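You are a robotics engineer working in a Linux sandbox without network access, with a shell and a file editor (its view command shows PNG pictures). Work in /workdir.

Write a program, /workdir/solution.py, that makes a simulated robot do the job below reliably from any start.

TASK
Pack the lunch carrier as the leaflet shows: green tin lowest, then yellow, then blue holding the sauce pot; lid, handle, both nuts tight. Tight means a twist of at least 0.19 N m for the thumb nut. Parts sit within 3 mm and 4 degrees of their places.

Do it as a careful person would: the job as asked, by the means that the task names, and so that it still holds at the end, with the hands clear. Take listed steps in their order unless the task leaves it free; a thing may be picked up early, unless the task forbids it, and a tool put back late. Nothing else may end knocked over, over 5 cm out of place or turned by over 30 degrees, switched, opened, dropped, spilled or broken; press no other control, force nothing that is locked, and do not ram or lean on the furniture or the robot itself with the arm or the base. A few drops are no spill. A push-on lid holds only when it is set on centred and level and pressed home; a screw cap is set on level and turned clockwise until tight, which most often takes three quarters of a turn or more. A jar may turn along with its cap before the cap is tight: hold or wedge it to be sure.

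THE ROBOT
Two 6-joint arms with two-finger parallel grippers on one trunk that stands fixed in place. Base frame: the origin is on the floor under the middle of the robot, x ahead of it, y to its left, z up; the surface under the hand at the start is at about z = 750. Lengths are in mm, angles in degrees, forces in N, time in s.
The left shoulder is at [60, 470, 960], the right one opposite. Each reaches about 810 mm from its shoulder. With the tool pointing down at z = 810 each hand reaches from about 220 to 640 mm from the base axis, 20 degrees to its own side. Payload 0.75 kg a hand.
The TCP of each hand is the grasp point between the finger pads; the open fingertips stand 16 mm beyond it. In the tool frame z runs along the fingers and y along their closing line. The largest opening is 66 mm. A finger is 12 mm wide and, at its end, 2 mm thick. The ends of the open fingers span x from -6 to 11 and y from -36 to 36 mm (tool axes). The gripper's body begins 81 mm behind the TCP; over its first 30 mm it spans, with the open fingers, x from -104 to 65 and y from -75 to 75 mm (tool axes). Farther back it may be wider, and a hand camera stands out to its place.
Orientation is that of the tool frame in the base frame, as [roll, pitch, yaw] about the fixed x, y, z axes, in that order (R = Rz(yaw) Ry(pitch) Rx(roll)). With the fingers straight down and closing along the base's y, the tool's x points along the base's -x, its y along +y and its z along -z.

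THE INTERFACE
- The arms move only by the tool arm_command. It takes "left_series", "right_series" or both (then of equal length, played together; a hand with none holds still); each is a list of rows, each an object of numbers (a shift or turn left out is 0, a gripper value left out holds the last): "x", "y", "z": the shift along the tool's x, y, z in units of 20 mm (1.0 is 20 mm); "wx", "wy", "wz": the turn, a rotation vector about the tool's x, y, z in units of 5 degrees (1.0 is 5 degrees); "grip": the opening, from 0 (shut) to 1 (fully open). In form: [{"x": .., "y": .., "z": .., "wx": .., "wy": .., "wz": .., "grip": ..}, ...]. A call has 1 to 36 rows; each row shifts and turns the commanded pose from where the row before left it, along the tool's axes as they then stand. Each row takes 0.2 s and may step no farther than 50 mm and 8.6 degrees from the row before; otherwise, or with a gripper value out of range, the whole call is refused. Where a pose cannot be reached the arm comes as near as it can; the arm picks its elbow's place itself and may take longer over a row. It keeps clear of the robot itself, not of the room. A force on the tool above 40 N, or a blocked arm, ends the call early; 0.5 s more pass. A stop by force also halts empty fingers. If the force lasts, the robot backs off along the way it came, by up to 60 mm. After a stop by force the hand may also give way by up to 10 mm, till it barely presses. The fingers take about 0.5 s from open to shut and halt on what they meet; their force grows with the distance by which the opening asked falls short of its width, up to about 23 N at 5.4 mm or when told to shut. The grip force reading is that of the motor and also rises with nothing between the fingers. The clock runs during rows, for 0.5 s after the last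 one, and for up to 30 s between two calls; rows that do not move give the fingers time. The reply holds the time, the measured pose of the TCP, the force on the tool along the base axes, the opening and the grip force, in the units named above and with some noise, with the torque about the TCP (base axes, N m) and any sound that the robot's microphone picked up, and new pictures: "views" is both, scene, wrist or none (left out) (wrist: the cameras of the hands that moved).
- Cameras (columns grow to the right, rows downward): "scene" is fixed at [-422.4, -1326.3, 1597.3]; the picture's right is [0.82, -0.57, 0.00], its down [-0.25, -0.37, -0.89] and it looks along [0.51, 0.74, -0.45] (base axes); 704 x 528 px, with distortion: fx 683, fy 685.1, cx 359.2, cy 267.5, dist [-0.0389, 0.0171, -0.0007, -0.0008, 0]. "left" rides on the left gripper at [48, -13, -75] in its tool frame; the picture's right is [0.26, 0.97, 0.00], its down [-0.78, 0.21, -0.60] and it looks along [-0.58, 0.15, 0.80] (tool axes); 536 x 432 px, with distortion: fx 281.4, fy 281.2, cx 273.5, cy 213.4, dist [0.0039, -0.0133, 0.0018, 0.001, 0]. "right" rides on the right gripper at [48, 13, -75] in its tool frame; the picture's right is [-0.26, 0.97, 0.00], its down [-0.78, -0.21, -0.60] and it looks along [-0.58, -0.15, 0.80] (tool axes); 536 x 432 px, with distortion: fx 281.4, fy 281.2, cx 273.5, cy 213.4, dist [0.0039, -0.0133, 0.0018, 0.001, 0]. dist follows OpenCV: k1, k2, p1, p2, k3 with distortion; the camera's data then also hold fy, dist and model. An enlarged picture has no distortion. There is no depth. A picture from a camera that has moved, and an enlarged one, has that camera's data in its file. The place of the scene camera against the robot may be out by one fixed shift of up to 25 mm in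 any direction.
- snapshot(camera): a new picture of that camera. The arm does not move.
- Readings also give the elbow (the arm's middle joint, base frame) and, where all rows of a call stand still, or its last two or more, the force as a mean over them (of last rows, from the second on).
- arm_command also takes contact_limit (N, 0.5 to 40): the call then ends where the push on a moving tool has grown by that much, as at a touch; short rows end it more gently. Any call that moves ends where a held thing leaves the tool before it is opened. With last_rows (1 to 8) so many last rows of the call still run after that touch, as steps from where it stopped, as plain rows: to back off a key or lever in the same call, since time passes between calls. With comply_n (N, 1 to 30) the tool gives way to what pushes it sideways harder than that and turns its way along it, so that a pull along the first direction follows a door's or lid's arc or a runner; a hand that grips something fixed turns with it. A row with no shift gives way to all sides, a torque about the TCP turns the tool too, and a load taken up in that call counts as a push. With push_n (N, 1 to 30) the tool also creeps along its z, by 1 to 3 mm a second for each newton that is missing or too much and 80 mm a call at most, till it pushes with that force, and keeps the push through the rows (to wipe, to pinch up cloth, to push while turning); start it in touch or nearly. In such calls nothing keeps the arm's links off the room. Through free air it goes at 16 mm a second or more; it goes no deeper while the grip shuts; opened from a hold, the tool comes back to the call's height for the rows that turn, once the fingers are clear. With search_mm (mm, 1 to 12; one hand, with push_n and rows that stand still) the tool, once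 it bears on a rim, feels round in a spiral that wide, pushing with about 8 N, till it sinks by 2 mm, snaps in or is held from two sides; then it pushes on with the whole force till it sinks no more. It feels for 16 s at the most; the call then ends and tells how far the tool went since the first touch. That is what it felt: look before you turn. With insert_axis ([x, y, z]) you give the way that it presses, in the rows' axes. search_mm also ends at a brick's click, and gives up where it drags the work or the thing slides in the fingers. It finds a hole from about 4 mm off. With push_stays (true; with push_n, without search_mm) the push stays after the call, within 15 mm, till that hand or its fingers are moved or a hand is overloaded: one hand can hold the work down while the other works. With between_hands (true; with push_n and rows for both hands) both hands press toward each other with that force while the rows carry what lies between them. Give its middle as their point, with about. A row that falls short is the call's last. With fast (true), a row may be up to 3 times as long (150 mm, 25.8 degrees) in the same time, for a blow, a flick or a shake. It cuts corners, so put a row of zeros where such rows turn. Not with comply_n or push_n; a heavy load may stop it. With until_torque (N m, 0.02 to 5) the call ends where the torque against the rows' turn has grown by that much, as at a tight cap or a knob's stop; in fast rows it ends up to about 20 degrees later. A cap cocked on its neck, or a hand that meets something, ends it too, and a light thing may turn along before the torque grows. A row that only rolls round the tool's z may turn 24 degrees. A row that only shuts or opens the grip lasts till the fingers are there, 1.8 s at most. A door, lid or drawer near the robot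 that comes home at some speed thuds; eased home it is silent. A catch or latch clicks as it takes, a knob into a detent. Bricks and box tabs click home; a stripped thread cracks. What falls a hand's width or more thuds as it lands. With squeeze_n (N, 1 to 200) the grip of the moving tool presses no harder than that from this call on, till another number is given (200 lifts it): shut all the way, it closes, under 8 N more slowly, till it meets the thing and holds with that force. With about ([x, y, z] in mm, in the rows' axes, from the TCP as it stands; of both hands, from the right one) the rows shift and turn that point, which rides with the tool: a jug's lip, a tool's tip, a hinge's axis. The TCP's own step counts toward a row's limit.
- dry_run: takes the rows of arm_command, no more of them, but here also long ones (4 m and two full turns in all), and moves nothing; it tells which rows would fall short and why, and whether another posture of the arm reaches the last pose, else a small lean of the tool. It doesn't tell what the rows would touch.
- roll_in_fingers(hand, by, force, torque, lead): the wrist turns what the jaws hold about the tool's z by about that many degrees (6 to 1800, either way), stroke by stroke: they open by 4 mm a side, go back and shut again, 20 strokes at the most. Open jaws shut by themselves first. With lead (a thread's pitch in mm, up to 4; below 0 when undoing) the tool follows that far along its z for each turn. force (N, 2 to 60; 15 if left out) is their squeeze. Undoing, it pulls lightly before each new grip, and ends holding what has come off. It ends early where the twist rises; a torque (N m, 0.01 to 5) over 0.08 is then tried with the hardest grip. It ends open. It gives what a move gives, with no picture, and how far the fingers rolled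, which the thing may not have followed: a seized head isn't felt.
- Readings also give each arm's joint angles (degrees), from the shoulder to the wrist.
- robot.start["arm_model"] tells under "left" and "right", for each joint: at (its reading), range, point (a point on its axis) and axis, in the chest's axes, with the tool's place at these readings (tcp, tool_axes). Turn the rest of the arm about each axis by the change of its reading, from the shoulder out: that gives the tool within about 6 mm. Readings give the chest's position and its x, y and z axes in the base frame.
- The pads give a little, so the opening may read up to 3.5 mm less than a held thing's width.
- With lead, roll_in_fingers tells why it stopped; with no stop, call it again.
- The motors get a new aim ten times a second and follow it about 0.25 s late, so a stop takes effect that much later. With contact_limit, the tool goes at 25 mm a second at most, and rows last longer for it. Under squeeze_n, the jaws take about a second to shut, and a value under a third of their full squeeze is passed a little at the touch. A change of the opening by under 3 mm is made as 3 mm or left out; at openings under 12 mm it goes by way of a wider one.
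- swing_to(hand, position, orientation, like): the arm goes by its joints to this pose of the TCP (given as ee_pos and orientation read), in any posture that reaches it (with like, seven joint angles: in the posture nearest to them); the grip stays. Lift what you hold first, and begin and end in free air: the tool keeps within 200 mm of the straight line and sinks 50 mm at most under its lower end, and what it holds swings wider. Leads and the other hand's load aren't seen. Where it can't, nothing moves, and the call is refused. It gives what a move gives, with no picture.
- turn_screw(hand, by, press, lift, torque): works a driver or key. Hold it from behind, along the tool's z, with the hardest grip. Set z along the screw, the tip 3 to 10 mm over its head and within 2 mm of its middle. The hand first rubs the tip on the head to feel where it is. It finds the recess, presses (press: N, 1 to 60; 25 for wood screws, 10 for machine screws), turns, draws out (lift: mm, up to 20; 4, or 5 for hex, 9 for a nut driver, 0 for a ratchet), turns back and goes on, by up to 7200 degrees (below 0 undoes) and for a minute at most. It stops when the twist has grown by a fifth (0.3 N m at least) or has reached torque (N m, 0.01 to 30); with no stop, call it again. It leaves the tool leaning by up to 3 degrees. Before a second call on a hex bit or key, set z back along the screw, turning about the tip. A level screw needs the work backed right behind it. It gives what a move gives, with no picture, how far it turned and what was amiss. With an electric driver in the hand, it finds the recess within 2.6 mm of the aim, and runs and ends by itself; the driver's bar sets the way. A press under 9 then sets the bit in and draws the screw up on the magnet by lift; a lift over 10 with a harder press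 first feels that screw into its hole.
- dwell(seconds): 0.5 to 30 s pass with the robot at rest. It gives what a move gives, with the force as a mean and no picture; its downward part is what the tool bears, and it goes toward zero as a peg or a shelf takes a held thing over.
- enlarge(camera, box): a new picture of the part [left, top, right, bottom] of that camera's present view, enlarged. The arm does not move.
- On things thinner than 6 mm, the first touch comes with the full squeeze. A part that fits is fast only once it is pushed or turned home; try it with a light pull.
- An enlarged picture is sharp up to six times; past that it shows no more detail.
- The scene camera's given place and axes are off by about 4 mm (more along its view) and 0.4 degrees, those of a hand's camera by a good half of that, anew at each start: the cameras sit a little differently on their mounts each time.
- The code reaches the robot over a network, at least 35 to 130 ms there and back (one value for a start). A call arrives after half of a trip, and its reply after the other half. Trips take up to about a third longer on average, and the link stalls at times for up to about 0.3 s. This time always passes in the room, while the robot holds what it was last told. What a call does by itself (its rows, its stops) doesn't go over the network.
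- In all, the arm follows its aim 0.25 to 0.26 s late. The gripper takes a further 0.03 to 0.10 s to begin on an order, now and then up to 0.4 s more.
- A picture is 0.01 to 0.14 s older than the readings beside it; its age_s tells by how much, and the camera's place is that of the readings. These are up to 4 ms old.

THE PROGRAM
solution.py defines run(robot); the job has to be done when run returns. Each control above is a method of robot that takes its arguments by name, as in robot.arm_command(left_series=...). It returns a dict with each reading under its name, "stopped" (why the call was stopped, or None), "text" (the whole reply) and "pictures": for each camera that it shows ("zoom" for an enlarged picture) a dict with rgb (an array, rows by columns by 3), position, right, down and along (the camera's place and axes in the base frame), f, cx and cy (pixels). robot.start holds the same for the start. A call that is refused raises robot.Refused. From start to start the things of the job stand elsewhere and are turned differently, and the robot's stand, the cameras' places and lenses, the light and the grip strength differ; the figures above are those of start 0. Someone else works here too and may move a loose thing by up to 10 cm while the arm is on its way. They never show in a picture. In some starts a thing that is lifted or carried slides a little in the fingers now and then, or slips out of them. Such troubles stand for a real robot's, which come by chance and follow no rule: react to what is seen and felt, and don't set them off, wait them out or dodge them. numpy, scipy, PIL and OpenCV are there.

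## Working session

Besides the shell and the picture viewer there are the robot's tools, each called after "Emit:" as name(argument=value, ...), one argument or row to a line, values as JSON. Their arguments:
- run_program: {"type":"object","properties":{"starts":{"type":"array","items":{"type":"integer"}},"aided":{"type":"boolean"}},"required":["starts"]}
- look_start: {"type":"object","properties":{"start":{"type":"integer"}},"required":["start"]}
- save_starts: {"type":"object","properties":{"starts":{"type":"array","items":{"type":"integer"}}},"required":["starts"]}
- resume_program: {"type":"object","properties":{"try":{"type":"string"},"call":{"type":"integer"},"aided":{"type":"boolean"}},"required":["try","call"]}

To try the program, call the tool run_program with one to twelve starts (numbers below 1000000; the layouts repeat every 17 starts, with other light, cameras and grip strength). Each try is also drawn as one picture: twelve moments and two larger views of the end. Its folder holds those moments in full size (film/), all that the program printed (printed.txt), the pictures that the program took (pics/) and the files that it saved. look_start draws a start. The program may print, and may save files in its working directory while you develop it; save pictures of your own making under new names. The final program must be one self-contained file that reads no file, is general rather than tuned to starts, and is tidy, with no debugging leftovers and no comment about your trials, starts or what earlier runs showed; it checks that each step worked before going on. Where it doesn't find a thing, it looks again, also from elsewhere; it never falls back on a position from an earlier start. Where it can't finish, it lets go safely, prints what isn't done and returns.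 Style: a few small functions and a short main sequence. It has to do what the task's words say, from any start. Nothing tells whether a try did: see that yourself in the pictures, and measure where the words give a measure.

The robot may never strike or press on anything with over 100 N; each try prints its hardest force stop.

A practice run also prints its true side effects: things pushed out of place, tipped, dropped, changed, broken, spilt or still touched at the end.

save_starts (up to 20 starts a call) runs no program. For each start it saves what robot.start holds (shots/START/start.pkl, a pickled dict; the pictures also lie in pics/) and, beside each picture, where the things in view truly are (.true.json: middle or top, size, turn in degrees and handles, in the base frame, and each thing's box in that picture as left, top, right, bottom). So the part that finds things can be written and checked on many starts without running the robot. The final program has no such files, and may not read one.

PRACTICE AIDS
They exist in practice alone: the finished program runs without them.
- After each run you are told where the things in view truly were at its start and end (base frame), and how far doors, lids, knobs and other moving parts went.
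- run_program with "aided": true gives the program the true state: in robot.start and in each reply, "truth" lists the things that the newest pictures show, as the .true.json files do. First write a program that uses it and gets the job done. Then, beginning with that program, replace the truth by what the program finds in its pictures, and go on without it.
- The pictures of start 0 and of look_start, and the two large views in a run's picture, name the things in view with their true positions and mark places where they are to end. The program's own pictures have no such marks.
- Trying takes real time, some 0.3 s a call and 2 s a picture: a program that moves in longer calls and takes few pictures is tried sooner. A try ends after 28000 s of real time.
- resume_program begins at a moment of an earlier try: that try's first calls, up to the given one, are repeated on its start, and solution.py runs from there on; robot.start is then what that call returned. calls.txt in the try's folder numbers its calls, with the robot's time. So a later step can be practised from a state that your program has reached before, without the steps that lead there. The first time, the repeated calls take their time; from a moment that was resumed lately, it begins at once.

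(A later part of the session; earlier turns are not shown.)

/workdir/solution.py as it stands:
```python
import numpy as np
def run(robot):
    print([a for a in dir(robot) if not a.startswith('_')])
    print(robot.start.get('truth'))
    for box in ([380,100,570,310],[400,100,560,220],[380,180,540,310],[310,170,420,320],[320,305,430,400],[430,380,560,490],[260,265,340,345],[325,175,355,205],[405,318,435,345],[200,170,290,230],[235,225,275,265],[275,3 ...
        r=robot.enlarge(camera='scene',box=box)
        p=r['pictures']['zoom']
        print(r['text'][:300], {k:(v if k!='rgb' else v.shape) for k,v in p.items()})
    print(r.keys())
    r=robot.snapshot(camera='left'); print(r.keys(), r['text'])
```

Emit:
run_program(
  starts=[1],
  aided=true,
)

```text
start 1: the program ran to its end; ended at 1 s after 13 calls; force stops 0; side effects: none; picture: runs/002_start1/film.png
truly, at the start (base frame, mm): carrier frame middle [524.0, -36.0, 839.0], turned -91.0 degrees; green food tin middle [532.0, 148.0, 779.0], turned -91.0 degrees; yellow food tin middle [441.0, -220.0, 779.0], turned -91.0 degrees; blue food tin middle [478.0, 376.0, 779.0], turned -18.0 degrees; red sauce pot middle [440.0, 192.0, 769.0], turned 41.0 degrees; carrier lid middle [482.0, -414.0, 768.0], turned 27.0 degrees; carrier handle middle [414.0, -30.0, 781.0], turned -91.0 degrees; thumb nut middle [526.0, -188.0, 765.0], turned -109.0 degrees; thumb nut middle [374.0, -116.0, 762.0], turned -153.0 degrees; long bamboo board middle [489.0, -36.0, 754.0], turned -91.0 degrees; lunch leaflet middle [713.0, -35.0, 874.0], turned -90.0 degrees; rice crumb middle [662.0, -226.0, 753.0], turned -90.0 degrees
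truly, at the end (base frame, mm): carrier frame middle [524.0, -36.0, 839.0], turned -91.0 degrees; green food tin middle [532.0, 148.0, 779.0], turned -91.0 degrees; yellow food tin middle [441.0, -220.0, 779.0], turned -91.0 degrees; blue food tin middle [478.0, 376.0, 779.0], turned -18.0 degrees; red sauce pot middle [440.0, 192.0, 769.0], turned 41.0 degrees; carrier lid middle [482.0, -414.0, 768.0], turned 27.0 degrees; carrier handle middle [414.0, -30.0, 781.0], turned -91.0 degrees; thumb nut middle [526.0, -188.0, 765.0], turned -109.0 degrees; thumb nut middle [374.0, -116.0, 762.0], turned -153.0 degrees; long bamboo board middle [489.0, -36.0, 754.0], turned -91.0 degrees; lunch leaflet middle [713.0, -35.0, 874.0], turned -90.0 degrees; rice crumb middle [662.0, -226.0, 753.0], turned -90.0 degrees
[ 0.8764, -0.4816,  0.    ]), 'down': array([-0.2095, -0.3813, -0.9004]), 'along': array([ 0.4336,  0.7891, -0.4351]), 'f': 3764.6, 'cx': 264.4, 'cy': -207.0, 'age_s': 0.078, 'rgb': (525, 704, 3)}
4.72 times; it has an f, cx and cy of its own {'position': array([  61.9, -860. , 1269.9]), 'right': array([ 0.8764, -0.4816,  0.    ]), 'down': array([-0.2095, -0.3813, -0.9004]), 'along': array([ 0.4336,  0.7891, -0.4351]), 'f': 3211.9, 'cx': -292.8, 'cy': -530.0, 'age_s': 0.082, 'rgb': (525, 704, 3)}
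6.57 times; it has an f, cx and cy of its own {'position': array([  61.9, -860. , 1269.9]), 'right': array([ 0.8764, -0.4816,  0.    ]), 'down': array([-0.2095, -0.3813, -0.9004]), 'along': array([ 0.4336,  0.7891, -0.4351]), 'f': 4475.8, 'cx': 741.1, 'cy': 16.3, 'age_s': 0.086, 'rgb': (525, 704, 3)}
15.35 times; it has an f, cx and cy of its own {'position': array([  61.9, -860. , 1269.9]), 'right': array([ 0.8764, -0.4816,  0.    ]), 'down': array([-0.2095, -0.3813, -0.9004]), 'along': array([ 0.4336,  0.7891, -0.4351]), 'f': 10458.2, 'cx': 646.3, 'cy': 1448.2, 'age_s': 0.099, 'rgb': (525, 704, 3)}
15.35 times; it has an f, cx and cy of its own {'position': array([  61.9, -860. , 1269.9]), 'right': array([ 0.8764, -0.4816,  0.    ]), 'down': array([-0.2095, -0.3813, -0.9004]), 'along': array([ 0.4336,  0.7891, -0.4351]), 'f': 10458.2, 'cx': -582.5, 'cy': -718.2, 'age_s': 0.09, 'rgb': (525, 704, 3)}
7.80 times; it has an f, cx and cy of its own {'position': array([  61.9, -860. , 1269.9]), 'right': array([ 0.8764, -0.4816,  0.    ]), 'down': array([-0.2095, -0.3813, -0.9004]), 'along': array([ 0.4336,  0.7891, -0.4351]), 'f': 5311.2, 'cx': 1243.4, 'cy': 787.5, 'age_s': 0.104, 'rgb': (525, 704, 3)}
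13.17 times; it has an f, cx and cy of its own {'position': array([  61.9, -860. , 1269.9]), 'right': array([ 0.8764, -0.4816,  0.    ]), 'down': array([-0.2095, -0.3813, -0.9004]), 'along': array([ 0.4336,  0.7891, -0.4351]), 'f': 8970.5, 'cx': 1724.9, 'cy': 557.7, 'age_s': 0.107, 'rgb': (525, 704, 3)}
13.11 times; it has an f, cx and cy of its own {'position': array([  61.9, -860. , 1269.9]), 'right': array([ 0.8764, -0.4816,  0.    ]), 'down': array([-0.2095, -0.3813, -0.9004]), 'along': array([ 0.4336,  0.7891, -0.4351]), 'f': 8933.0, 'cx': 1227.1, 'cy': -686.7, 'age_s': 0.064, 'rgb': (525, 704, 3)}
dict_keys(['stopped', 'text', '13.11 times; it has an f, cx and cy of its own', 'truth', 'pictures'])
dict_keys(['stopped', 'text', 'taken', 'truth', 'pictures']) taken
```

```bash
cd /workdir && ls runs/002_start1 runs/002_start1/pics; head -c 3500 runs/002_start1/printed.txt; cat runs/002_start1/calls.txt; cat > tmp/mont.py <<'E'
import sys
from PIL import Image, ImageDraw
def mont(files,out,cols=3,w=None):
    ims=[Image.open(f).convert('RGB') for f in files]
    if w: ims=[i.resize((w,int(i.height*w/i.width)),Image.LANCZOS) for i in ims]
    W=max(i.width for i in ims);H=max(i.height for i in ims)
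    rows=(len(ims)+cols-1)//cols
    M=Image.new('RGB',(W*cols,H*rows))
    for k,i in enumerate(ims):
        ImageDraw.Draw(i).text((3,3),files[k].split('/')[-1],fill=(0,255,255))
        M.paste(i,((k%cols)*W,(k//cols)*H))
    M.save(out)
if __name__=='__main__':
    mont(sys.argv[4:],sys.argv[1],int(sys.argv[2]),int(sys.argv[3]) or None)
E
cd runs/002_start1/pics; python3 /workdir/tmp/mont.py /workdir/tmp/m.png 2 0 002*zoom*.png 003*zoom*.png;  python3 /workdir/tmp/mont.py /workdir/tmp/m2.png 3 560 00[4-9]*zoom*.png 01*zoom*.png
```

```text
runs/002_start1:
calls.txt
film
film.png
pics
printed.txt
solution.py

runs/002_start1/pics:
000_left.json
000_left.png
000_right.json
000_right.png
000_scene.json
000_scene.png
001_zoom.json
001_zoom.png
002_zoom.json
002_zoom.png
003_zoom.json
003_zoom.png
004_zoom.json
004_zoom.png
005_zoom.json
005_zoom.png
006_zoom.json
006_zoom.png
007_zoom.json
007_zoom.png
008_zoom.json
008_zoom.png
009_zoom.json
009_zoom.png
010_zoom.json
010_zoom.png
011_zoom.json
011_zoom.png
012_zoom.json
012_zoom.png
013_left.json
013_left.png
['Refused', 'start']
[{'name': 'carrier frame', 'centre': [524.0, -36.0, 839.0], 'size': [156.0, 112.0, 162.0], 'yaw': -91.0, 'tilt': 0, 'foot_top_z': [758.0, 920.0]}, {'name': 'green food tin', 'centre': [532.0, 148.0, 779.0], 'size': [158.0, 104.0, 43.0], 'yaw': -91.0, 'tilt': 0, 'foot_top_z': [758.0, 801.0]}, {'name': 'yellow food tin', 'centre': [441.0, -220.0, 779.0], 'size': [158.0, 104.0, 43.0], 'yaw': -91.0, 'tilt': 0, 'foot_top_z': [758.0, 801.0]}, {'name': 'blue food tin', 'centre': [478.0, 376.0, 779.0], 'size': [158.0, 104.0, 43.0], 'yaw': -18.0, 'tilt': 0, 'foot_top_z': [758.0, 801.0]}, {'name': 'red sauce pot', 'centre': [440.0, 192.0, 769.0], 'size': [36.0, 36.0, 23.0], 'yaw': 41.0, 'tilt': 0, 'foot_top_z':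 [758.0, 781.0]}, {'name': 'carrier lid', 'centre': [482.0, -414.0, 768.0], 'size': [158.0, 104.0, 20.0], 'yaw': 27.0, 'tilt': 0, 'foot_top_z': [758.0, 778.0]}, {'name': 'carrier handle', 'centre': [414.0, -30.0, 781.0], 'size': [158.0, 20.0, 46.0], 'yaw': -91.0, 'tilt': 0, 'foot_top_z': [758.0, 804.0]}, {'name': 'thumb nut', 'centre': [526.0, -188.0, 765.0], 'size': [26.0, 26.0, 14.0], 'yaw': -109.0, 'tilt': 0, 'foot_top_z': [758.0, 772.0]}, {'name': 'thumb nut', 'centre': [374.0, -116.0, 762.0], 'size': [26.0, 26.0, 14.0], 'yaw': -153.0, 'tilt': 52, 'foot_top_z': [744.0, 779.0]}, {'name': 'long bamboo board', 'centre': [489.0, -36.0, 754.0], 'size': [860.0, 215.0, 8.0], 'yaw': -91.0, 'tilt': 0, 'foot_top_z': [750.0, 758.0]}, {'name': 'lunch leaflet', 'centre': [713.0, -35.0, 874.0], 'size': [280.0, 183.0, 248.0], 'yaw': -90.0, 'tilt': 0, 'foot_top_z': [750.0, 998.0]}, {'name': 'rice crumb', 'centre': [662.0, -226.0, 753.0], 'size': [7.0, 9.0, 6.0], 'yaw': -90.0, 'tilt': 0, 'foot_top_z': [750.0, 756.0]}]
2.49 times; it has an f, cx and cy of its own {'position': array([  61.9, -860. , 1269.9]), 'right': array([ 0.8764, -0.4816,  0.    ]), 'down': array([-0.2095, -0.3813, -0.9004]), 'along': array([ 0.4336,  0.7891, -0.4351]), 'f': 1698.2, 'cx': 61.6, 'cy': 418.5, 'age_s': 0.09, 'rgb': (525, 704, 3)}
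4.36 times; it has an f, cx and cy of its own {'position': array([  61.9, -860. , 1269.9]), 'right': array([ 0.8764, -0.4816,  0.    ]), 'down': array([-0.2095, -0.3813, -0.9004]), 'along': array([ 0.4336,  0.7891, -0.4351]), 'f': 2967.4, 'cx': -177.1, 'cy': 731.0, 'age_s': 0.094, 'rgb': (525, 704, 3)}
4.04 times; it has an f, cx and cy of its own {'position': array([  61.9, -860. , 1269.9]), 'right': array([ 0.8764, -0.4816,  0.    ]), 'down': array([-0.2095, -0.3813, -0.9004]), 'along': array([ 0.4336,  0.7891, -0.4351]), 'f': 2750.4, 'cx': -56.4, 'cy': 353.0, 'age_s': 0.117, 'rgb': (525, 704, 3)}
3.51 times; it has an f, cx and cy of its own {'position': array([  61.9, -860. , 1269.9]), 'right': array([ 0.8764, -0.4816,  0.    ]), 'down': array([-0.2095, -0.3813, -0.9004]), 'along': array([ 0.4336,  0.7891, -0.4351]), 'f': 2388.8, 'cx': 331.4, 'cy': 341.1, 'age_s': 0.065, 'rgb': (525, 704, 3)}
5.53 times; it has an f, cx and cy of its own {'position': array([  61.9, -860. , 1269.9]), 'right': array([ 0.8764, -0.4816,  0.    ]), 'down': array([-0.2095, -0.3813, -0.9004]), 'along': array([ 0.4336,  0.7891, -0.4351]), 'f': 3764.6, 'cx': 264.4, 'cy': -207.0, 'age_s': 0.078, 'rgb': (525, 704, 3)}
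4.72 times; it has an f, cx and cy of its own {'position': array([  61.9, -860. , 1269.9]), 'right': array([ 0.8764, -0.4816,  0.    ]), 'down': array([-0.2095, -0.3813, -0.9004]), 'along': array([ 0.4336,  0.7891, -0.4351]), 'f': 321 0.1 s enlarge
2 0.1 s enlarge
3 0.2 s enlarge
4 0.3 s enlarge
5 0.4 s enlarge
6 0.5 s enlarge
7 0.5 s enlarge
8 0.6 s enlarge
9 0.8 s enlarge
10 0.9 s enlarge
11 0.9 s enlarge
12 1.0 s enlarge
13 1.1 s snapshot
```

View /workdir/tmp/m.png

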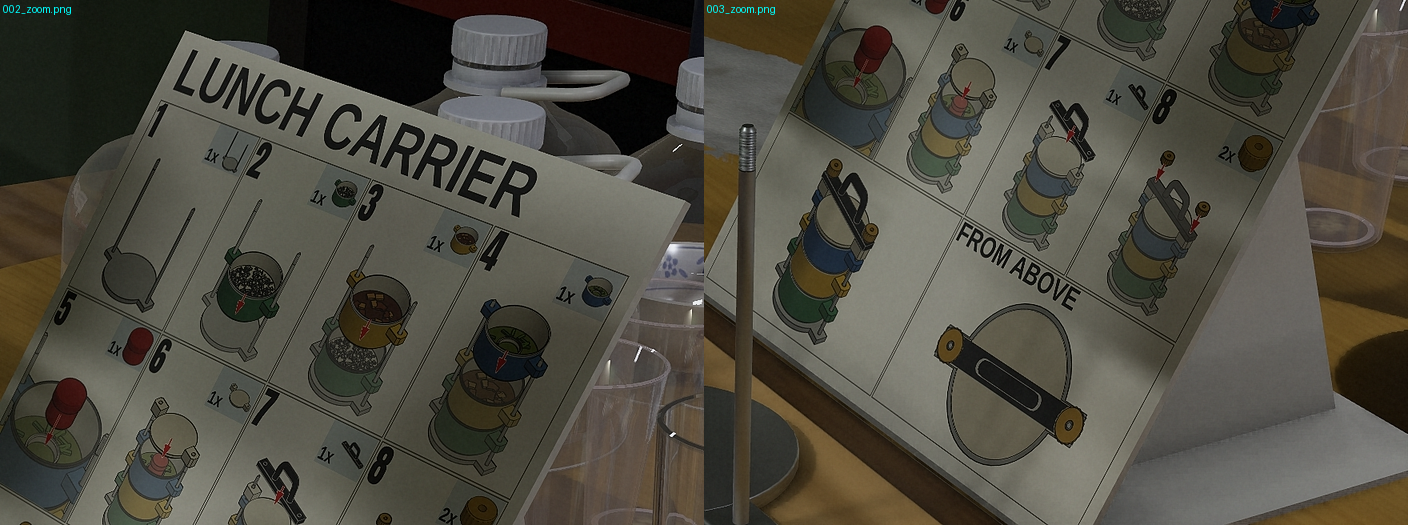

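View /workdir/tmp/m2.png

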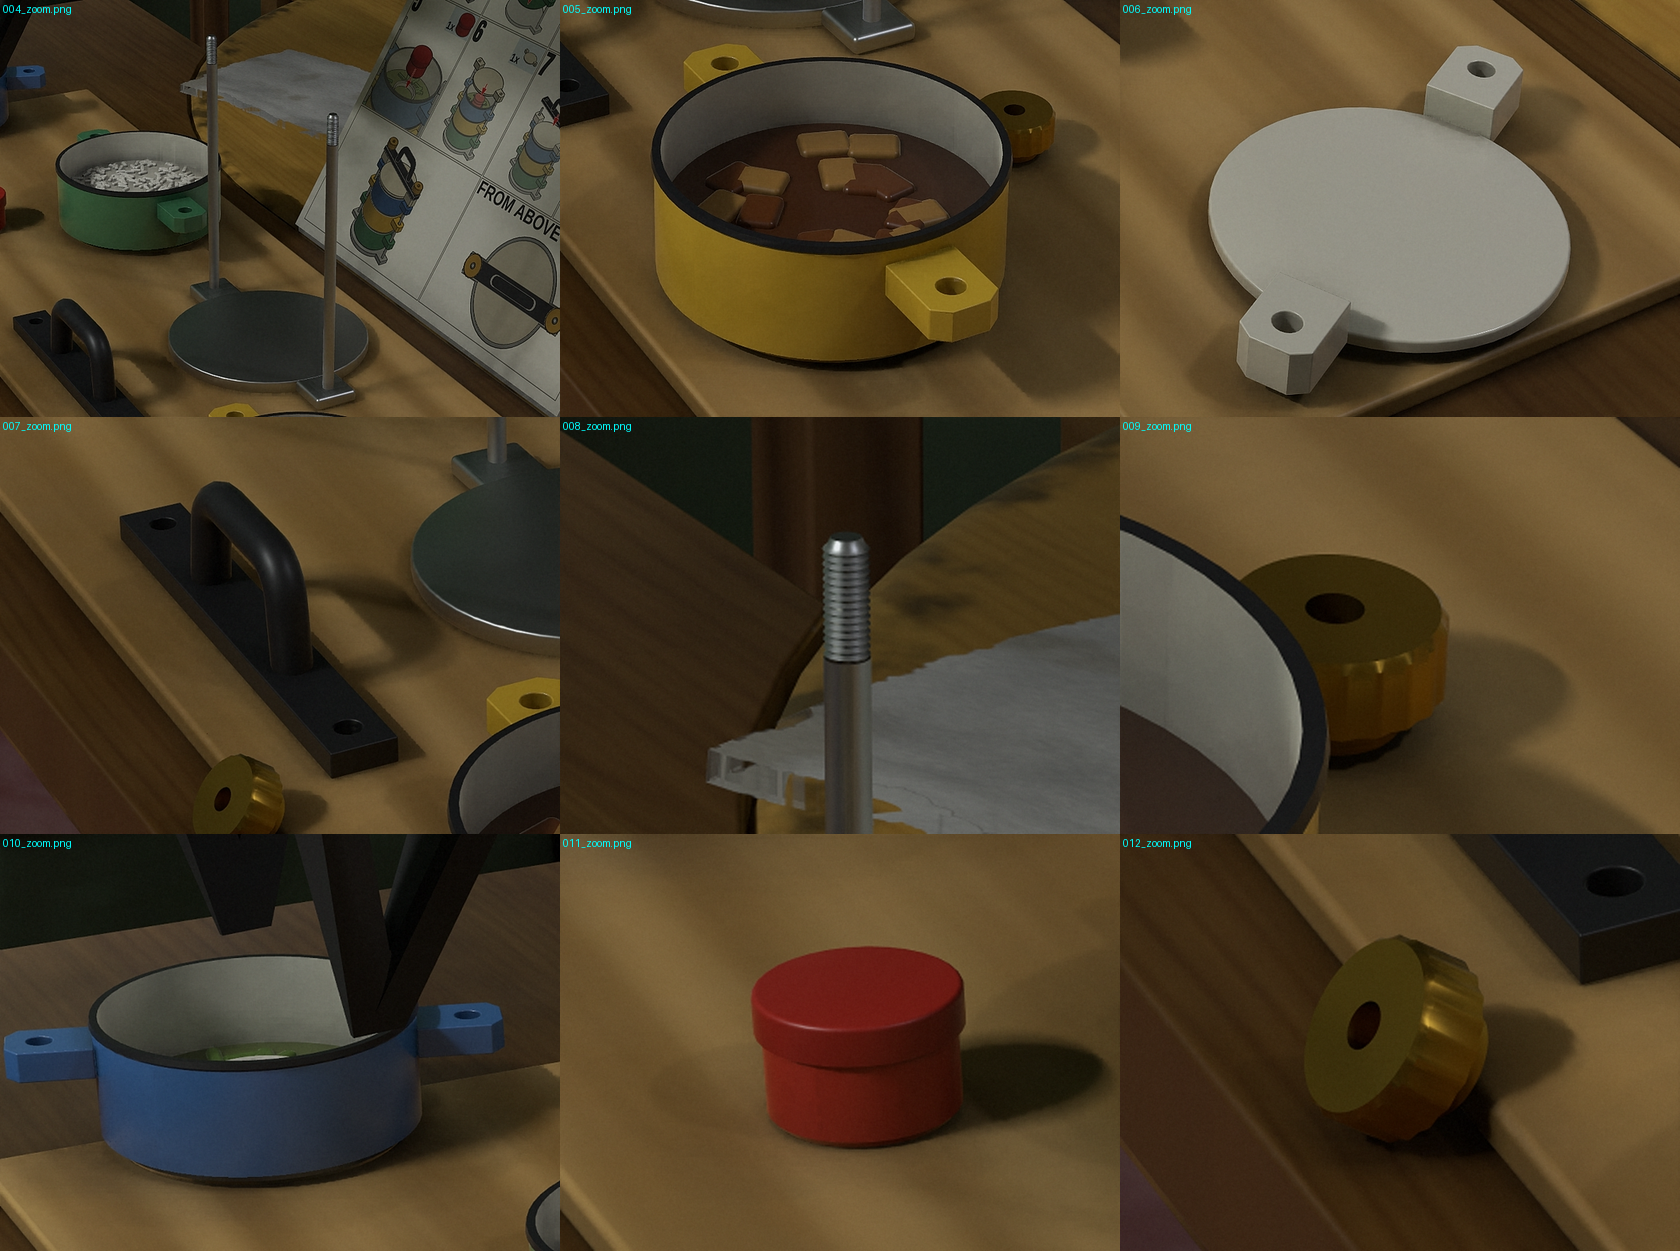

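```bash
mkdir -p /workdir/dev && cd /workdir && cat > dev/base0.py <<'E'
import numpy as np, pickle, time, os
from scipy.spatial.transform import Rotation as Rot
np.set_printoptions(precision=2,suppress=True,linewidth=200)
def pose(R,p):
    T=np.eye(4);T[:3,:3]=R;T[:3,3]=p;return T
def rpy(a): return Rot.from_euler('xyz',a,degrees=True).as_matrix()
def rv(v): return Rot.from_rotvec(v,degrees=True).as_matrix()
def vr(R): return Rot.from_matrix(R).as_rotvec(degrees=True)
def down(yaw,p): return pose(rpy([180,0,180+yaw]),p)
class Arm:
    def __init__(s,robot,side):
        s.r=robot;s.side=side;s.take(robot.start);s.cmd=s.T.copy()
    def take(s,r):
        s.last=r
        s.T=pose(rpy(r[s.side+'_orientation']),r[s.side+'_ee_pos']);s.q=np.array(r[s.side+'_joint angles']);s.F=np.array(r[s.side+'_contact_force']);s.w=r[s.side+'_grip_width'];s.tq=np.array(r[s.side+'_torque'])
        if r['stopped']: print('STOPPED',r['stopped'])
    def rows(s,G,step=30,ang=8):
        d=G[:3,3]-s.cmd[:3,3];w=vr(s.cmd[:3,:3].T@G[:3,:3])
        n=int(max(1,np.ceil(np.linalg.norm(d)/step),np.ceil(np.linalg.norm(w)/ang)))
        out=[];R=s.cmd[:3,:3]
        for i in range(n):
            t=R.T@d/n/20;o=w/n/5
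            out.append(dict(x=t[0],y=t[1],z=t[2],wx=o[0],wy=o[1],wz=o[2]));R=R@rv(w/n)
        return [{k:float(v) for k,v in r.items()} for r in out]
    def go(s,G,step=30,still=0,**kw):
        rows=s.rows(G,step)+[{}]*still
        for i in range(0,len(rows),36):
            s.take(s.r.arm_command(**{s.side+'_series':rows[i:i+36]},**(kw if i+36>=len(rows) else {})))
        s.cmd=G.copy()
    def grip(s,mm,**kw):
        s.take(s.r.arm_command(**{s.side+'_series':[{'grip':mm/66}]},**kw))
    def err(s,G): return G[:3,3]-s.T[:3,3], vr(G[:3,:3]@s.T[:3,:3].T)
    def settle(s,G,n=3,gain=1,**kw):
        for i in range(n):
            d,w=s.err(G)
            s.go(pose(rv(w*gain)@s.cmd[:3,:3],s.cmd[:3,3]+d*gain),**kw)
    def show(s,tag,G):
        d,w=s.err(G);c,cw=s.err(s.cmd)
        print(tag,'t',s.last['time_s'],'err',d,w,'cmd-read',c,cw,'F',s.F,'tq',s.tq,'w',s.w,'q',s.q)
E
cat dev/base0.py > solution.py; cat >> solution.py <<'E'
def run(robot):
    print(os.getcwd(), os.path.exists('/workdir/dev'), os.cpu_count())
    a=Arm(robot,'right');G=a.T.copy()
    for i in range(2):
        a.go(a.cmd);a.show('zero',G)
    for G in (down(0,[450,-250,950]),down(40,[500,-150,960]),down(-60,[350,-350,850])):
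        a.go(G);a.show('move',G)
        a.go(a.cmd);a.show('zero',G)
        a.take(robot.dwell(seconds=3));a.show('dwell',G)
        for i in range(7):
            a.settle(G,1);a.show(' corr',G)
    print(a.last['text'])
    for ax in range(3):
      for sgn in (1,-1):
        for i in range(8):
            C=a.cmd.copy();C[ax,3]+=sgn*1.5;a.go(C);a.show('step%d %d'%(ax,sgn),G)
    print(robot.dry_run(right_series=[{'x':-20.0}])['text'])
    print(robot.dry_run(right_series=[{'x':-2.0}]))
E
```

```text
(no output)
```

Emit:
run_program(
  starts=[1],
)

```text
start 1: the program ran to its end; ended at 75 s after 82 calls; force stops 0; side effects: none; picture: runs/003_start1/film.png
truly, at the start (base frame, mm): carrier frame middle [524.0, -36.0, 839.0], turned -91.0 degrees; green food tin middle [532.0, 148.0, 779.0], turned -91.0 degrees; yellow food tin middle [441.0, -220.0, 779.0], turned -91.0 degrees; blue food tin middle [478.0, 376.0, 779.0], turned -18.0 degrees; red sauce pot middle [440.0, 192.0, 769.0], turned 41.0 degrees; carrier lid middle [482.0, -414.0, 768.0], turned 27.0 degrees; carrier handle middle [414.0, -30.0, 781.0], turned -91.0 degrees; thumb nut middle [526.0, -188.0, 765.0], turned -109.0 degrees; thumb nut middle [374.0, -116.0, 762.0], turned -153.0 degrees; long bamboo board middle [489.0, -36.0, 754.0], turned -91.0 degrees; lunch leaflet middle [713.0, -35.0, 874.0], turned -90.0 degrees; rice crumb middle [662.0, -226.0, 753.0], turned -90.0 degrees
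truly, at the end (base frame, mm): carrier frame middle [524.0, -36.0, 839.0], turned -91.0 degrees; green food tin middle [532.0, 148.0, 779.0], turned -91.0 degrees; yellow food tin middle [441.0, -220.0, 779.0], turned -91.0 degrees; blue food tin middle [478.0, 376.0, 779.0], turned -18.0 degrees; red sauce pot middle [440.0, 192.0, 769.0], turned 41.0 degrees; carrier lid middle [482.0, -414.0, 768.0], turned 27.0 degrees; carrier handle middle [414.0, -30.0, 781.0], turned -91.0 degrees; thumb nut middle [526.0, -188.0, 765.0], turned -109.0 degrees; thumb nut middle [374.0, -116.0, 762.0], turned -153.0 degrees; long bamboo board middle [489.0, -36.0, 754.0], turned -91.0 degrees; rice crumb middle [662.0, -226.0, 753.0], turned -90.0 degrees; rice crumb middle [690.0, -202.0, 753.0], turned -20.0 degrees; lunch leaflet middle [713.0, -35.0, 874.0], turned -90.0 degrees; rice crumb middle [722.0, -214.0, 753.0], turned -170.0 degrees
.5   0.2  48.4  82. ]
step2 1 t 66.8 err [-0.1  1.  -0.7] [ 0.13 -0.62 -0.1 ] cmd-read [ 1.  -0.8  7. ] [-0.34 -0.78  0.1 ] F [ 2.3 -0.3 -3.1] tq [ 0.04 -0.17  0.03] w 66.1 q [ 22.3   6.5   0.  125.5   0.2  48.6  82. ]
step2 1 t 67.6 err [ 0.6  1.  -2.3] [ 0.18 -0.71 -0.1 ] cmd-read [ 1.7 -0.8  6.9] [-0.29 -0.87  0.1 ] F [ 1.6  0.9 -4. ] tq [ 0.06 -0.2   0.01] w 66.1 q [ 22.3   6.2   0.  125.5   0.2  49.   82. ]
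step2 1 t 68.3 err [ 1.2  1.1 -3.5] [ 0.23 -0.79 -0.1 ] cmd-read [ 2.3 -0.7  7.2] [-0.24 -0.96  0.1 ] F [ 2.6  1.3 -4.2] tq [ 0.04 -0.2   0.04] w 66.1 q [ 22.3   6.    0.  125.5   0.2  49.3  82. ]
step2 1 t 69.1 err [ 1.8  1.3 -5.2] [ 0.28 -0.88 -0.1 ] cmd-read [ 2.9 -0.5  7. ] [-0.19 -1.04  0.1 ] F [ 0.   0.1 -5.4] tq [ 0.03 -0.2   0.  ] w 66.1 q [ 22.3   5.7   0.  125.5   0.2  49.7  82. ]
step2 -1 t 69.9 err [ 1.6  1.3 -5.5] [ 0.23 -0.79 -0.1 ] cmd-read [ 2.7 -0.5  5.2] [-0.24 -0.96  0.1 ] F [ 0.6  0.9 -2.4] tq [0.02 0.01 0.  ] w 66.1 q [ 22.3   5.7   0.  125.5   0.2  49.7  82. ]
step2 -1 t 70.7 err [ 1.3  1.1 -5.7] [ 0.18 -0.71 -0.1 ] cmd-read [ 2.4 -0.7  3.5] [-0.29 -0.87  0.1 ] F [ 2.4  0.2 -0.8] tq [-0.07  0.19 -0.04] w 66.1 q [ 22.3   5.6   0.  125.5   0.2  49.6  82. ]
step2 -1 t 71.5 err [ 0.2  0.8 -5.7] [-0.02 -0.36 -0.1 ] cmd-read [ 1.3 -1.   2. ] [-0.5  -0.53  0.1 ] F [2.3 0.  0.4] tq [-0.09  0.15  0.01] w 66.1 q [ 22.3   5.6   0.  125.5   0.2  49.3  82. ]
step2 -1 t 72.2 err [-0.3  0.6 -5.7] [ 0.01 -0.22 -0.1 ] cmd-read [ 0.8 -1.2  0.5] [-0.46 -0.39  0.1 ] F [-0.1  0.7  0.4] tq [-0.14  0.24  0.07] w 66.1 q [ 22.3   5.6   0.  125.5   0.2  49.1  82. ]
step2 -1 t 73.0 err [-1.3  0.1 -5.7] [-0.14  0.04 -0.1 ] cmd-read [-0.2 -1.7 -1. ] [-0.61 -0.13  0.1 ] F [1.8 0.5 0.3] tq [-0.09  0.19  0.03] w 66.1 q [ 22.3   5.6   0.  125.5   0.2  48.9  82. ]
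step2 -1 t 73.8 err [-1.9 -0.3 -5.5] [-0.29  0.3  -0.1 ] cmd-read [-0.8 -2.1 -2.3] [-0.76  0.13  0.1 ] F [ 2.3 -1.   2.2] tq [-0.07  0.17 -0.04] w 66.1 q [ 22.3   5.6   0.  125.6   0.2  48.4  82. ]
step2 -1 t 74.5 err [-2.6 -0.4 -5.4] [-0.3   0.52 -0.1 ] cmd-read [-1.5 -2.2 -3.7] [-0.77  0.35  0.1 ] F [ 0.  -0.3  2.6] tq [-0.11  0.2   0.03] w 66.1 q [ 22.3   5.6   0.  125.6   0.2  48.2  82. ]
step2 -1 t 75.3 err [-3.  -0.6 -5. ] [-0.4   0.69 -0.1 ] cmd-read [-1.9 -2.4 -4.8] [-0.87  0.53  0.1 ] F [0.6 0.3 2.8] tq [-0.07  0.19  0.01] w 66.1 q [ 22.3   5.7   0.  125.6   0.2  48.   82. ]
every row is in reach
{'stopped': None, 'text': 'every row is in reach', 'every row is in reach': '', 'pictures': {}}
```

```bash
cd /workdir; cat runs/003_start1/printed.txt | sed -e 's/  */ /g' -e 's/ tq.*w 6[0-9.]*//' | cut -c1-200 | head -72
```

```text
/workdir/runs/003_start1 True 2
zero t 0.8 err [ 0.2 -0.1 -0.1] [-0.1 -0.1 0. ] cmd-read [ 0.2 -0.1 -0.1] [-0.1 -0.1 0. ] F [-1.8 -2.4 -2.1] q [51. 12.1 0. 83.6 0.1 84.9 50.8]
zero t 1.6 err [ 0.1 -0.1 -0.1] [-0.1 -0.1 0.1] cmd-read [ 0.1 -0.1 -0.1] [-0.1 -0.1 0.1] F [-1.1 -2.6 -2.6] q [51. 12.1 0. 83.6 0.1 84.9 50.8]
move t 3.4 err [ 4.7 1.6 -1.3] [-0.4 -0.4 0.1] cmd-read [ 4.7 1.6 -1.3] [-0.4 -0.4 0.1] F [-5.3 -2.8 -0.2] q [29.3 18.7 0. 85.5 0.6 75.9 29.2]
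zero t 4.1 err [ 4.3 1.6 -1.1] [-0.4 -0.4 0.1] cmd-read [ 4.3 1.6 -1.1] [-0.4 -0.4 0.1] F [-5.2 -1.6 -0.4] q [29.2 18.8 0. 85.5 0.6 75.9 29.2]
dwell t 7.7 err [ 3.1 1.8 -1.3] [-0.5 -0.3 0.1] cmd-read [ 3.1 1.8 -1.3] [-0.5 -0.3 0.1] F [-3.8 -1.8 -0.2] q [29.2 18.9 0. 85.4 0.6 75.8 29.1]
 corr t 8.5 err [-1.5 0.8 -0.6] [-0.2 0.2 0.1] cmd-read [ 1.6 2.6 -1.9] [-0.7 -0.1 0.2] F [-5. -4.6 -0.8] q [29.2 19.7 0. 84.3 0.1 75.9 29.2]
 corr t 9.2 err [-0.6 -1.6 -0.7] [-0.2 0.2 0.1] cmd-read [ 1. 1. -2.6] [-0.9 0.1 0.3] F [-6. -4.4 -1.1] q [29.5 19.7 0. 84.2 0.1 75.9 29.5]
 corr t 10.0 err [ 0.2 -0.4 -0.3] [ 0.3 -0.1 -0.2] cmd-read [ 1.2 0.6 -2.9] [-0.6 0. 0.1] F [-5.9 -3.7 -1.7] q [29.6 19.8 0. 84.2 -0.2 76.3 29.4]
 corr t 10.8 err [-0.1 -0.6 -0.3] [ 0.2 0. -0.2] cmd-read [ 1.1 0. -3.2] [-0.4 0. -0.1] F [-0.1 -0.1 0.7] q [29.6 19.8 0. 84.2 -0.2 76.3 29.4]
 corr t 11.6 err [-0.2 -0.6 -0.2] [ 0.2 0. -0.2] cmd-read [ 0.9 -0.6 -3.4] [-0.2 0. -0.3] F [-0.6 -0.2 1.8] q [29.6 19.8 0. 84.2 -0.2 76.2 29.4]
 corr t 12.4 err [-0.2 -0.5 -0.1] [-0.1 -0.2 0.1] cmd-read [ 0.7 -1.1 -3.5] [-0.3 -0.2 -0.2] F [-0.9 -0.7 0.4] q [29.4 19.8 0. 84.2 0.2 76.2 29.4]
 corr t 13.2 err [0.4 0.2 2. ] [-0.1 -0.3 0.1] cmd-read [ 1.1 -0.9 -1.5] [-0.4 -0.5 -0.1] F [3.1 2.1 2. ] q [29.3 19.8 0. 84.6 0.2 75.9 29.3]
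move t 15.0 err [-1.3 1.9 -2.5] [-0.42 0.04 0.4 ] cmd-read [-1.3 1.9 -2.5] [-0.42 0.04 0.4 ] F [-8.6 -6.1 -2.9] q [35.7 41.6 0. 45. 0.4 93.1 -3.9]
zero t 15.7 err [-1.6 1.3 -2.2] [-0.36 -0.04 0.3 ] cmd-read [-1.6 1.3 -2.2] [-0.36 -0.04 0.3 ] F [-9.4 -7.3 -3.7] q [35.7 42. 0. 44.4 0.4 93.6 -4. ]
dwell t 19.3 err [-1.6 0.9 -2.4] [-0.36 -0.04 0.3 ] cmd-read [-1.6 0.9 -2.4] [-0.36 -0.04 0.3 ] F [-6.8 -6.3 -2.2] q [35.7 42.1 0. 44.2 0.4 93.6 -4.1]
 corr t 20.1 err [-0.7 -0.7 -2.5] [-0.28 0.02 -0. ] cmd-read [-2.3 0.2 -4.9] [-0.64 -0.01 0.3 ] F [-5.8 -4.6 -1.5] q [36. 42.1 0. 44.2 0.2 93.6 -4.1]
 corr t 20.8 err [0.5 0.2 2.6] [ 0.04 -0.36 0. ] cmd-read [-1.8 0.4 -2.3] [-0.6 -0.37 0.3 ] F [3. 2.3 3. ] q [36. 42. 0. 45.3 0.2 93. -4.1]
 corr t 21.6 err [0.6 0.2 2.9] [ 0.27 -0.17 -0.2 ] cmd-read [-1.2 0.6 0.6] [-0.33 -0.54 0.1 ] F [-1.4 -1.9 1.2] q [36.1 42. 0. 45.3 -0.1 93. -4.2]
 corr t 22.4 err [0.2 0.1 3.3] [ 0.36 0.04 -0.2 ] cmd-read [-1. 0.7 3.9] [ 0.03 -0.5 -0.1 ] F [5.3 1.6 2.8] q [36.1 42. 0. 45.4 -0.3 92.8 -4.1]
 corr t 23.2 err [ 0.8 -0.8 3.4] [ 0.13 -0.15 0.1 ] cmd-read [-0.2 -0.1 7.3] [ 0.15 -0.65 -0.01] F [ 1. 0.8 -0.6] q [36.1 42. 0. 45.4 0. 92.8 -3.8]
 corr t 23.9 err [ 0.3 -0.4 0.7] [ 0.13 -0.15 0.2 ] cmd-read [ 0.1 -0.5 8. ] [ 0.28 -0.8 0.19] F [-4.6 -3.7 -2.5] q [36.1 42.1 0. 44.9 0. 93.4 -3.8]
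 corr t 24.7 err [ 0.2 -0.3 0.4] [ 0.13 -0.15 -0.3 ] cmd-read [ 0.3 -0.8 8.4] [ 0.41 -0.95 -0.11] F [ 0.7 1.3 -0.3] q [36.1 42. 0. 44.8 0. 93.4 -4.3]
move t 27.9 err [ 1.4 -3. 2.1] [-0.06 -1.08 -0.5 ] cmd-read [ 1.4 -3. 2.1] [-0.06 -1.08 -0.5 ] F [ 4.8 2.3 -0.7] q [ 22.7 7.1 0. 125.4 0.7 48.5 81.7]
zero t 28.7 err [ 1.7 -2.7 2.2] [-0.07 -1.08 -0.4 ] cmd-read [ 1.7 -2.7 2.2] [-0.07 -1.08 -0.4 ] F [ 5.8 1.8 -2.8] q [ 22.7 7. 0. 125.5 0.7 48.4 81.7]
dwell t 32.3 err [ 1.8 -2.2 2.2] [-0.07 -1.08 -0.4 ] cmd-read [ 1.8 -2.2 2.2] [-0.07 -1.08 -0.4 ] F [ 3.7 2.6 -2.2] q [ 22.7 7. 0. 125.6 0.8 48.4 81.7]
 corr t 33.0 err [ 0.1 -0.9 0. ] [-0.27 0.07 0.2 ] cmd-read [ 1.9 -3.1 2.2] [-0.34 -1. -0.21] F [ 5. 2.1 -2.1] q [ 22.5 6.2 0. 126.2 0.3 47.4 82.4]
 corr t 33.8 err [-0.3 1.1 0.2] [0.07 0.27 0.2 ] cmd-read [ 1.6 -2. 2.4] [-0.26 -0.73 -0. ] F [ 3.5 1.3 -1.7] q [ 22.4 6.2 0. 126.2 -0.2 47.4 82.7]
 corr t 34.7 err [-0.5 1.6 0.1] [-0.19 0.12 0.1 ] cmd-read [ 1.1 -0.4 2.5] [-0.45 -0.61 0.1 ] F [ 1.4 -0.2 -2.3] q [ 22.1 6.1 0. 126.2 0.2 47.4 82. ]
 corr t 35.5 err [ 0. 0.4 -0.2] [-0.1 0.17 0.2 ] cmd-read [1.1 0. 2.3] [-0.55 -0.44 0.3 ] F [ 0.3 -1. -1.7] q [ 22.4 6.1 0. 126.2 0.1 47.5 82.5]
 corr t 36.3 err [ 0.5 -0.8 -0.2] [-0.01 0.22 -0. ] cmd-read [ 1.6 -0.8 2.1] [-0.56 -0.22 0.3 ] F [ 1.4 0.1 -0.8] q [ 22.6 6.1 0. 126.2 0. 47.5 82.5]
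 corr t 37.0 err [-0.5 -1. -1.9] [ 0.09 0.05 -0.1 ] cmd-read [ 1.1 -1.8 0.2] [-0.47 -0.17 0.2 ] F [-4. -1.8 -1. ] q [ 22.6 6.1 0. 125.8 0. 48.1 82.6]
 corr t 37.8 err [-0.9 -0.5 -2. ] [ 0.04 0.14 -0. ] cmd-read [ 0.2 -2.3 -1.8] [-0.44 -0.03 0.2 ] F [1.4 0.5 2. ] q [ 22.5 6.1 0. 125.7 0. 48.1 82.5]
time_s: 37.8
left_ee_pos: [393.0, 142.8, 972.7]
left_orientation: [179.6, -0.5, -180.0]
left_contact_force: [-0.3, -0.3, 1.5]
left_torque: [0.02, 0.01, 0.01]
left_grip_width: 66.1
left_gripper_force: 0.0
left_joint angles: [44.5, 23.0, 0.0, 74.8, 0.1, 82.8, 44.4]
left_elbow: [183.1, 350.1, 1213.0]
right_ee_pos: [350.9, -349.5, 852.0]
right_orientation: [179.9, 0.1, 120.0]
right_contact_force: [1.4, 0.5, 2.0]
right_torque: [-0.04, 0.22, -0.01]
right_grip_width: 66.1
right_gripper_force: 0.0
right_joint angles: [22.5, 6.1, 0.0, 125.7, 0.0, 48.1, 82.5]
right_elbow: [144.0, -434.9, 1251.8]
right joints allow a turn about the tool's z of: [90.0, -250.0]
chest position: [-0.1, -0.2, 960.2]
chest axes: [[1.0, 0.0, 0.0], [0.0, 1.0, 0.0], [0.0, 0.0, 1.0]]
step0 1 t 38.6 err [-0.9 -0.4 -1.9] [ 0.04 0.14 -0. ] cmd-read [ 1.7 -2.2 -1.7] [-0.44 -0.03 0.2 ] F [-3.1 -0.4 0.5] q [ 22.5 6.1 0. 125.7 0. 48. 82.5]
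step0 1 t 39.4 err [-2.3 0.1 -2.7] [-0.01 0.22 -0. ] cmd-read [ 1.8 -1.7 -2.5] [-0.49 0.06 0.2 ] F [-5.1 -1.5 -0.1] q [ 22.3 6.1 0. 125.6 0. 48.1 82.4]
step0 1 t 40.1 err [-4.3 0.6 -2.7] [-0.06 0.31 -0. ] cmd-read [ 1.3 -1.2 -2.5] [-0.54 0.14 0.2 ] F [-4.5 -1.9 0.2] q [ 22.1 6.3 0. 125.3 0. 48.1 82.2]
step0 1 t 40.9 err [-6.6 -0.1 -2.6] [-0.11 0.4 -0. ] cmd-read [ 0.5 -1.9 -2.4] [-0.59 0.23 0.2 ] F [-4. -2.4 0.4] q [ 22.1 6.6 0. 124.9 0. 48.1 82.1]
step0 1 t 41.7 err [-8.4 0.2 -2.6] [-0.11 0.4 -0. ] cmd-read [ 0.2 -1.6 -2.4] [-0.59 0.23 0.2 ] F [-4.6 -2. -0.7] q [ 21.9 6.9 0. 124.5 0. 48.2 81.9]
step0 1 t 42.5 err [-10.2 -0.4 -2.4] [-0.11 0.4 -0. ] cmd-read [-0.1 -2.2 -2.2] [-0.59 0.23 0.2 ] F [-6. -1.3 0.8] q [ 21.9 7.1 0. 124.1 0. 48.3 81.9]
step0 1 t 43.3 err [-10.9 -0.5 -1.5] [-0.06 0.31 -0. ] cmd-read [ 0.7 -2.3 -1.3] [-0.54 0.14 0.2 ] F [-4.5 -2.1 0.8] q [ 21.8 7.5 0. 123.9 0. 48.3 81.8]
step0 1 t 44.1 err [-13.3 -0.2 -1.5] [-0.11 0.4 -0. ] cmd-read [-0.2 -2. -1.3] [-0.59 0.23 0.2 ] F [-4.9 -1.2 0.3] q [ 21.6 7.8 0. 123.6 0. 48.3 81.6]
step0 -1 t 44.8 err [-13.3 -0.1 -1.6] [-0.11 0.4 -0. ] cmd-read [-1.7 -1.9 -1.4] [-0.59 0.23 0.2 ] F [-1.9 -0.4 -0.3] q [ 21.6 7.8 0. 123.5 0. 48.3 81.6]
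step0 -1 t 45.6 err [-12.8 0.1 -1.2] [-0.06 0.31 -0. ] cmd-read [-2.7 -1.7 -1. ] [-0.54 0.14 0.2 ] F [ 2.3 0.4 -0.1] q [ 21.6 7.8 0. 123.6 0. 48.3 81.6]
step0 -1 t 46.4 err [-10.7 0.5 -0.1] [ 0.09 0.05 -0. ] cmd-read [-2.1 -1.3 0.1] [-0.39 -0.11 0.2 ] F [3.9 0.8 0.4] q [ 21.7 7.8 0. 123.9 0. 48.3 81.7]
step0 -1 t 47.2 err [-7.8 0.8 1.8] [ 0.06 -0.31 -0. ] cmd-read [-0.7 -1. 2. ] [-0.41 -0.47 0.2 ] F [ 4.2 1.3 -0.3] q [ 21.8 7.8 0. 124.4 0.2 48.2 81.6]
step0 -1 t 48.0 err [-5.7 1.3 3.3] [ 0.08 -0.53 -0.1 ] cmd-read [-0.1 -0.5 3.5] [-0.39 -0.7 0.1 ] F [4.3 1.7 0.2] q [ 21.8 7.7 0. 124.8 0.2 48. 81.6]
step0 -1 t 48.8 err [-4.1 1.1 4.1] [ 0.18 -0.71 -0.2 ] cmd-read [ 0. -0.7 4.3] [-0.29 -0.87 0. ] F [ 5.9 1.3 -0.6] q [ 22. 7.7 0. 125. 0.2 47.9 81.6]
step0 -1 t 49.5 err [-2.3 0.7 4.4] [ 0.23 -0.79 -0.2 ] cmd-read [ 0.3 -1.1 4.6] [-0.24 -0.96 0. ] F [ 5.7 2.5 -1.8] q [ 22.1 7.6 0. 125.3 0.2 47.9 81.8]
step0 -1 t 50.3 err [-0.2 0.6 4.4] [ 0.23 -0.79 -0.1 ] cmd-read [ 0.9 -1.2 4.6] [-0.24 -0.96 0.1 ] F [ 5.3 1.6 -2.1] q [ 22.3 7.3 0. 125.7 0.2 47.8 82. ]
step1 1 t 51.1 err [ 0.3 -0.1 4.4] [ 0.23 -0.79 -0.1 ] cmd-read [ 1.4 -0.4 4.6] [-0.24 -0.96 0.1 ] F [ 2.9 0.8 -2.1] q [ 22.4 7.2 0. 125.8 0.2 47.8 82.1]
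step1 1 t 51.9 err [ 0.5 -0.7 4.3] [ 0.18 -0.71 -0.1 ] cmd-read [1.6 0.5 4.5] [-0.29 -0.87 0.1 ] F [ 3. 1.7 -1.1] q [ 22.5 7.2 0. 125.8 0.2 47.7 82.2]
step1 1 t 52.6 err [ 1.2 -2.4 4.4] [ 0.13 -0.62 -0.1 ] cmd-read [2.3 0.3 4.6] [-0.34 -0.78 0.1 ] F [ 0.8 0.2 -1.1] q [ 22.9 7.2 0. 125.8 0.2 47.6 82.6]
```

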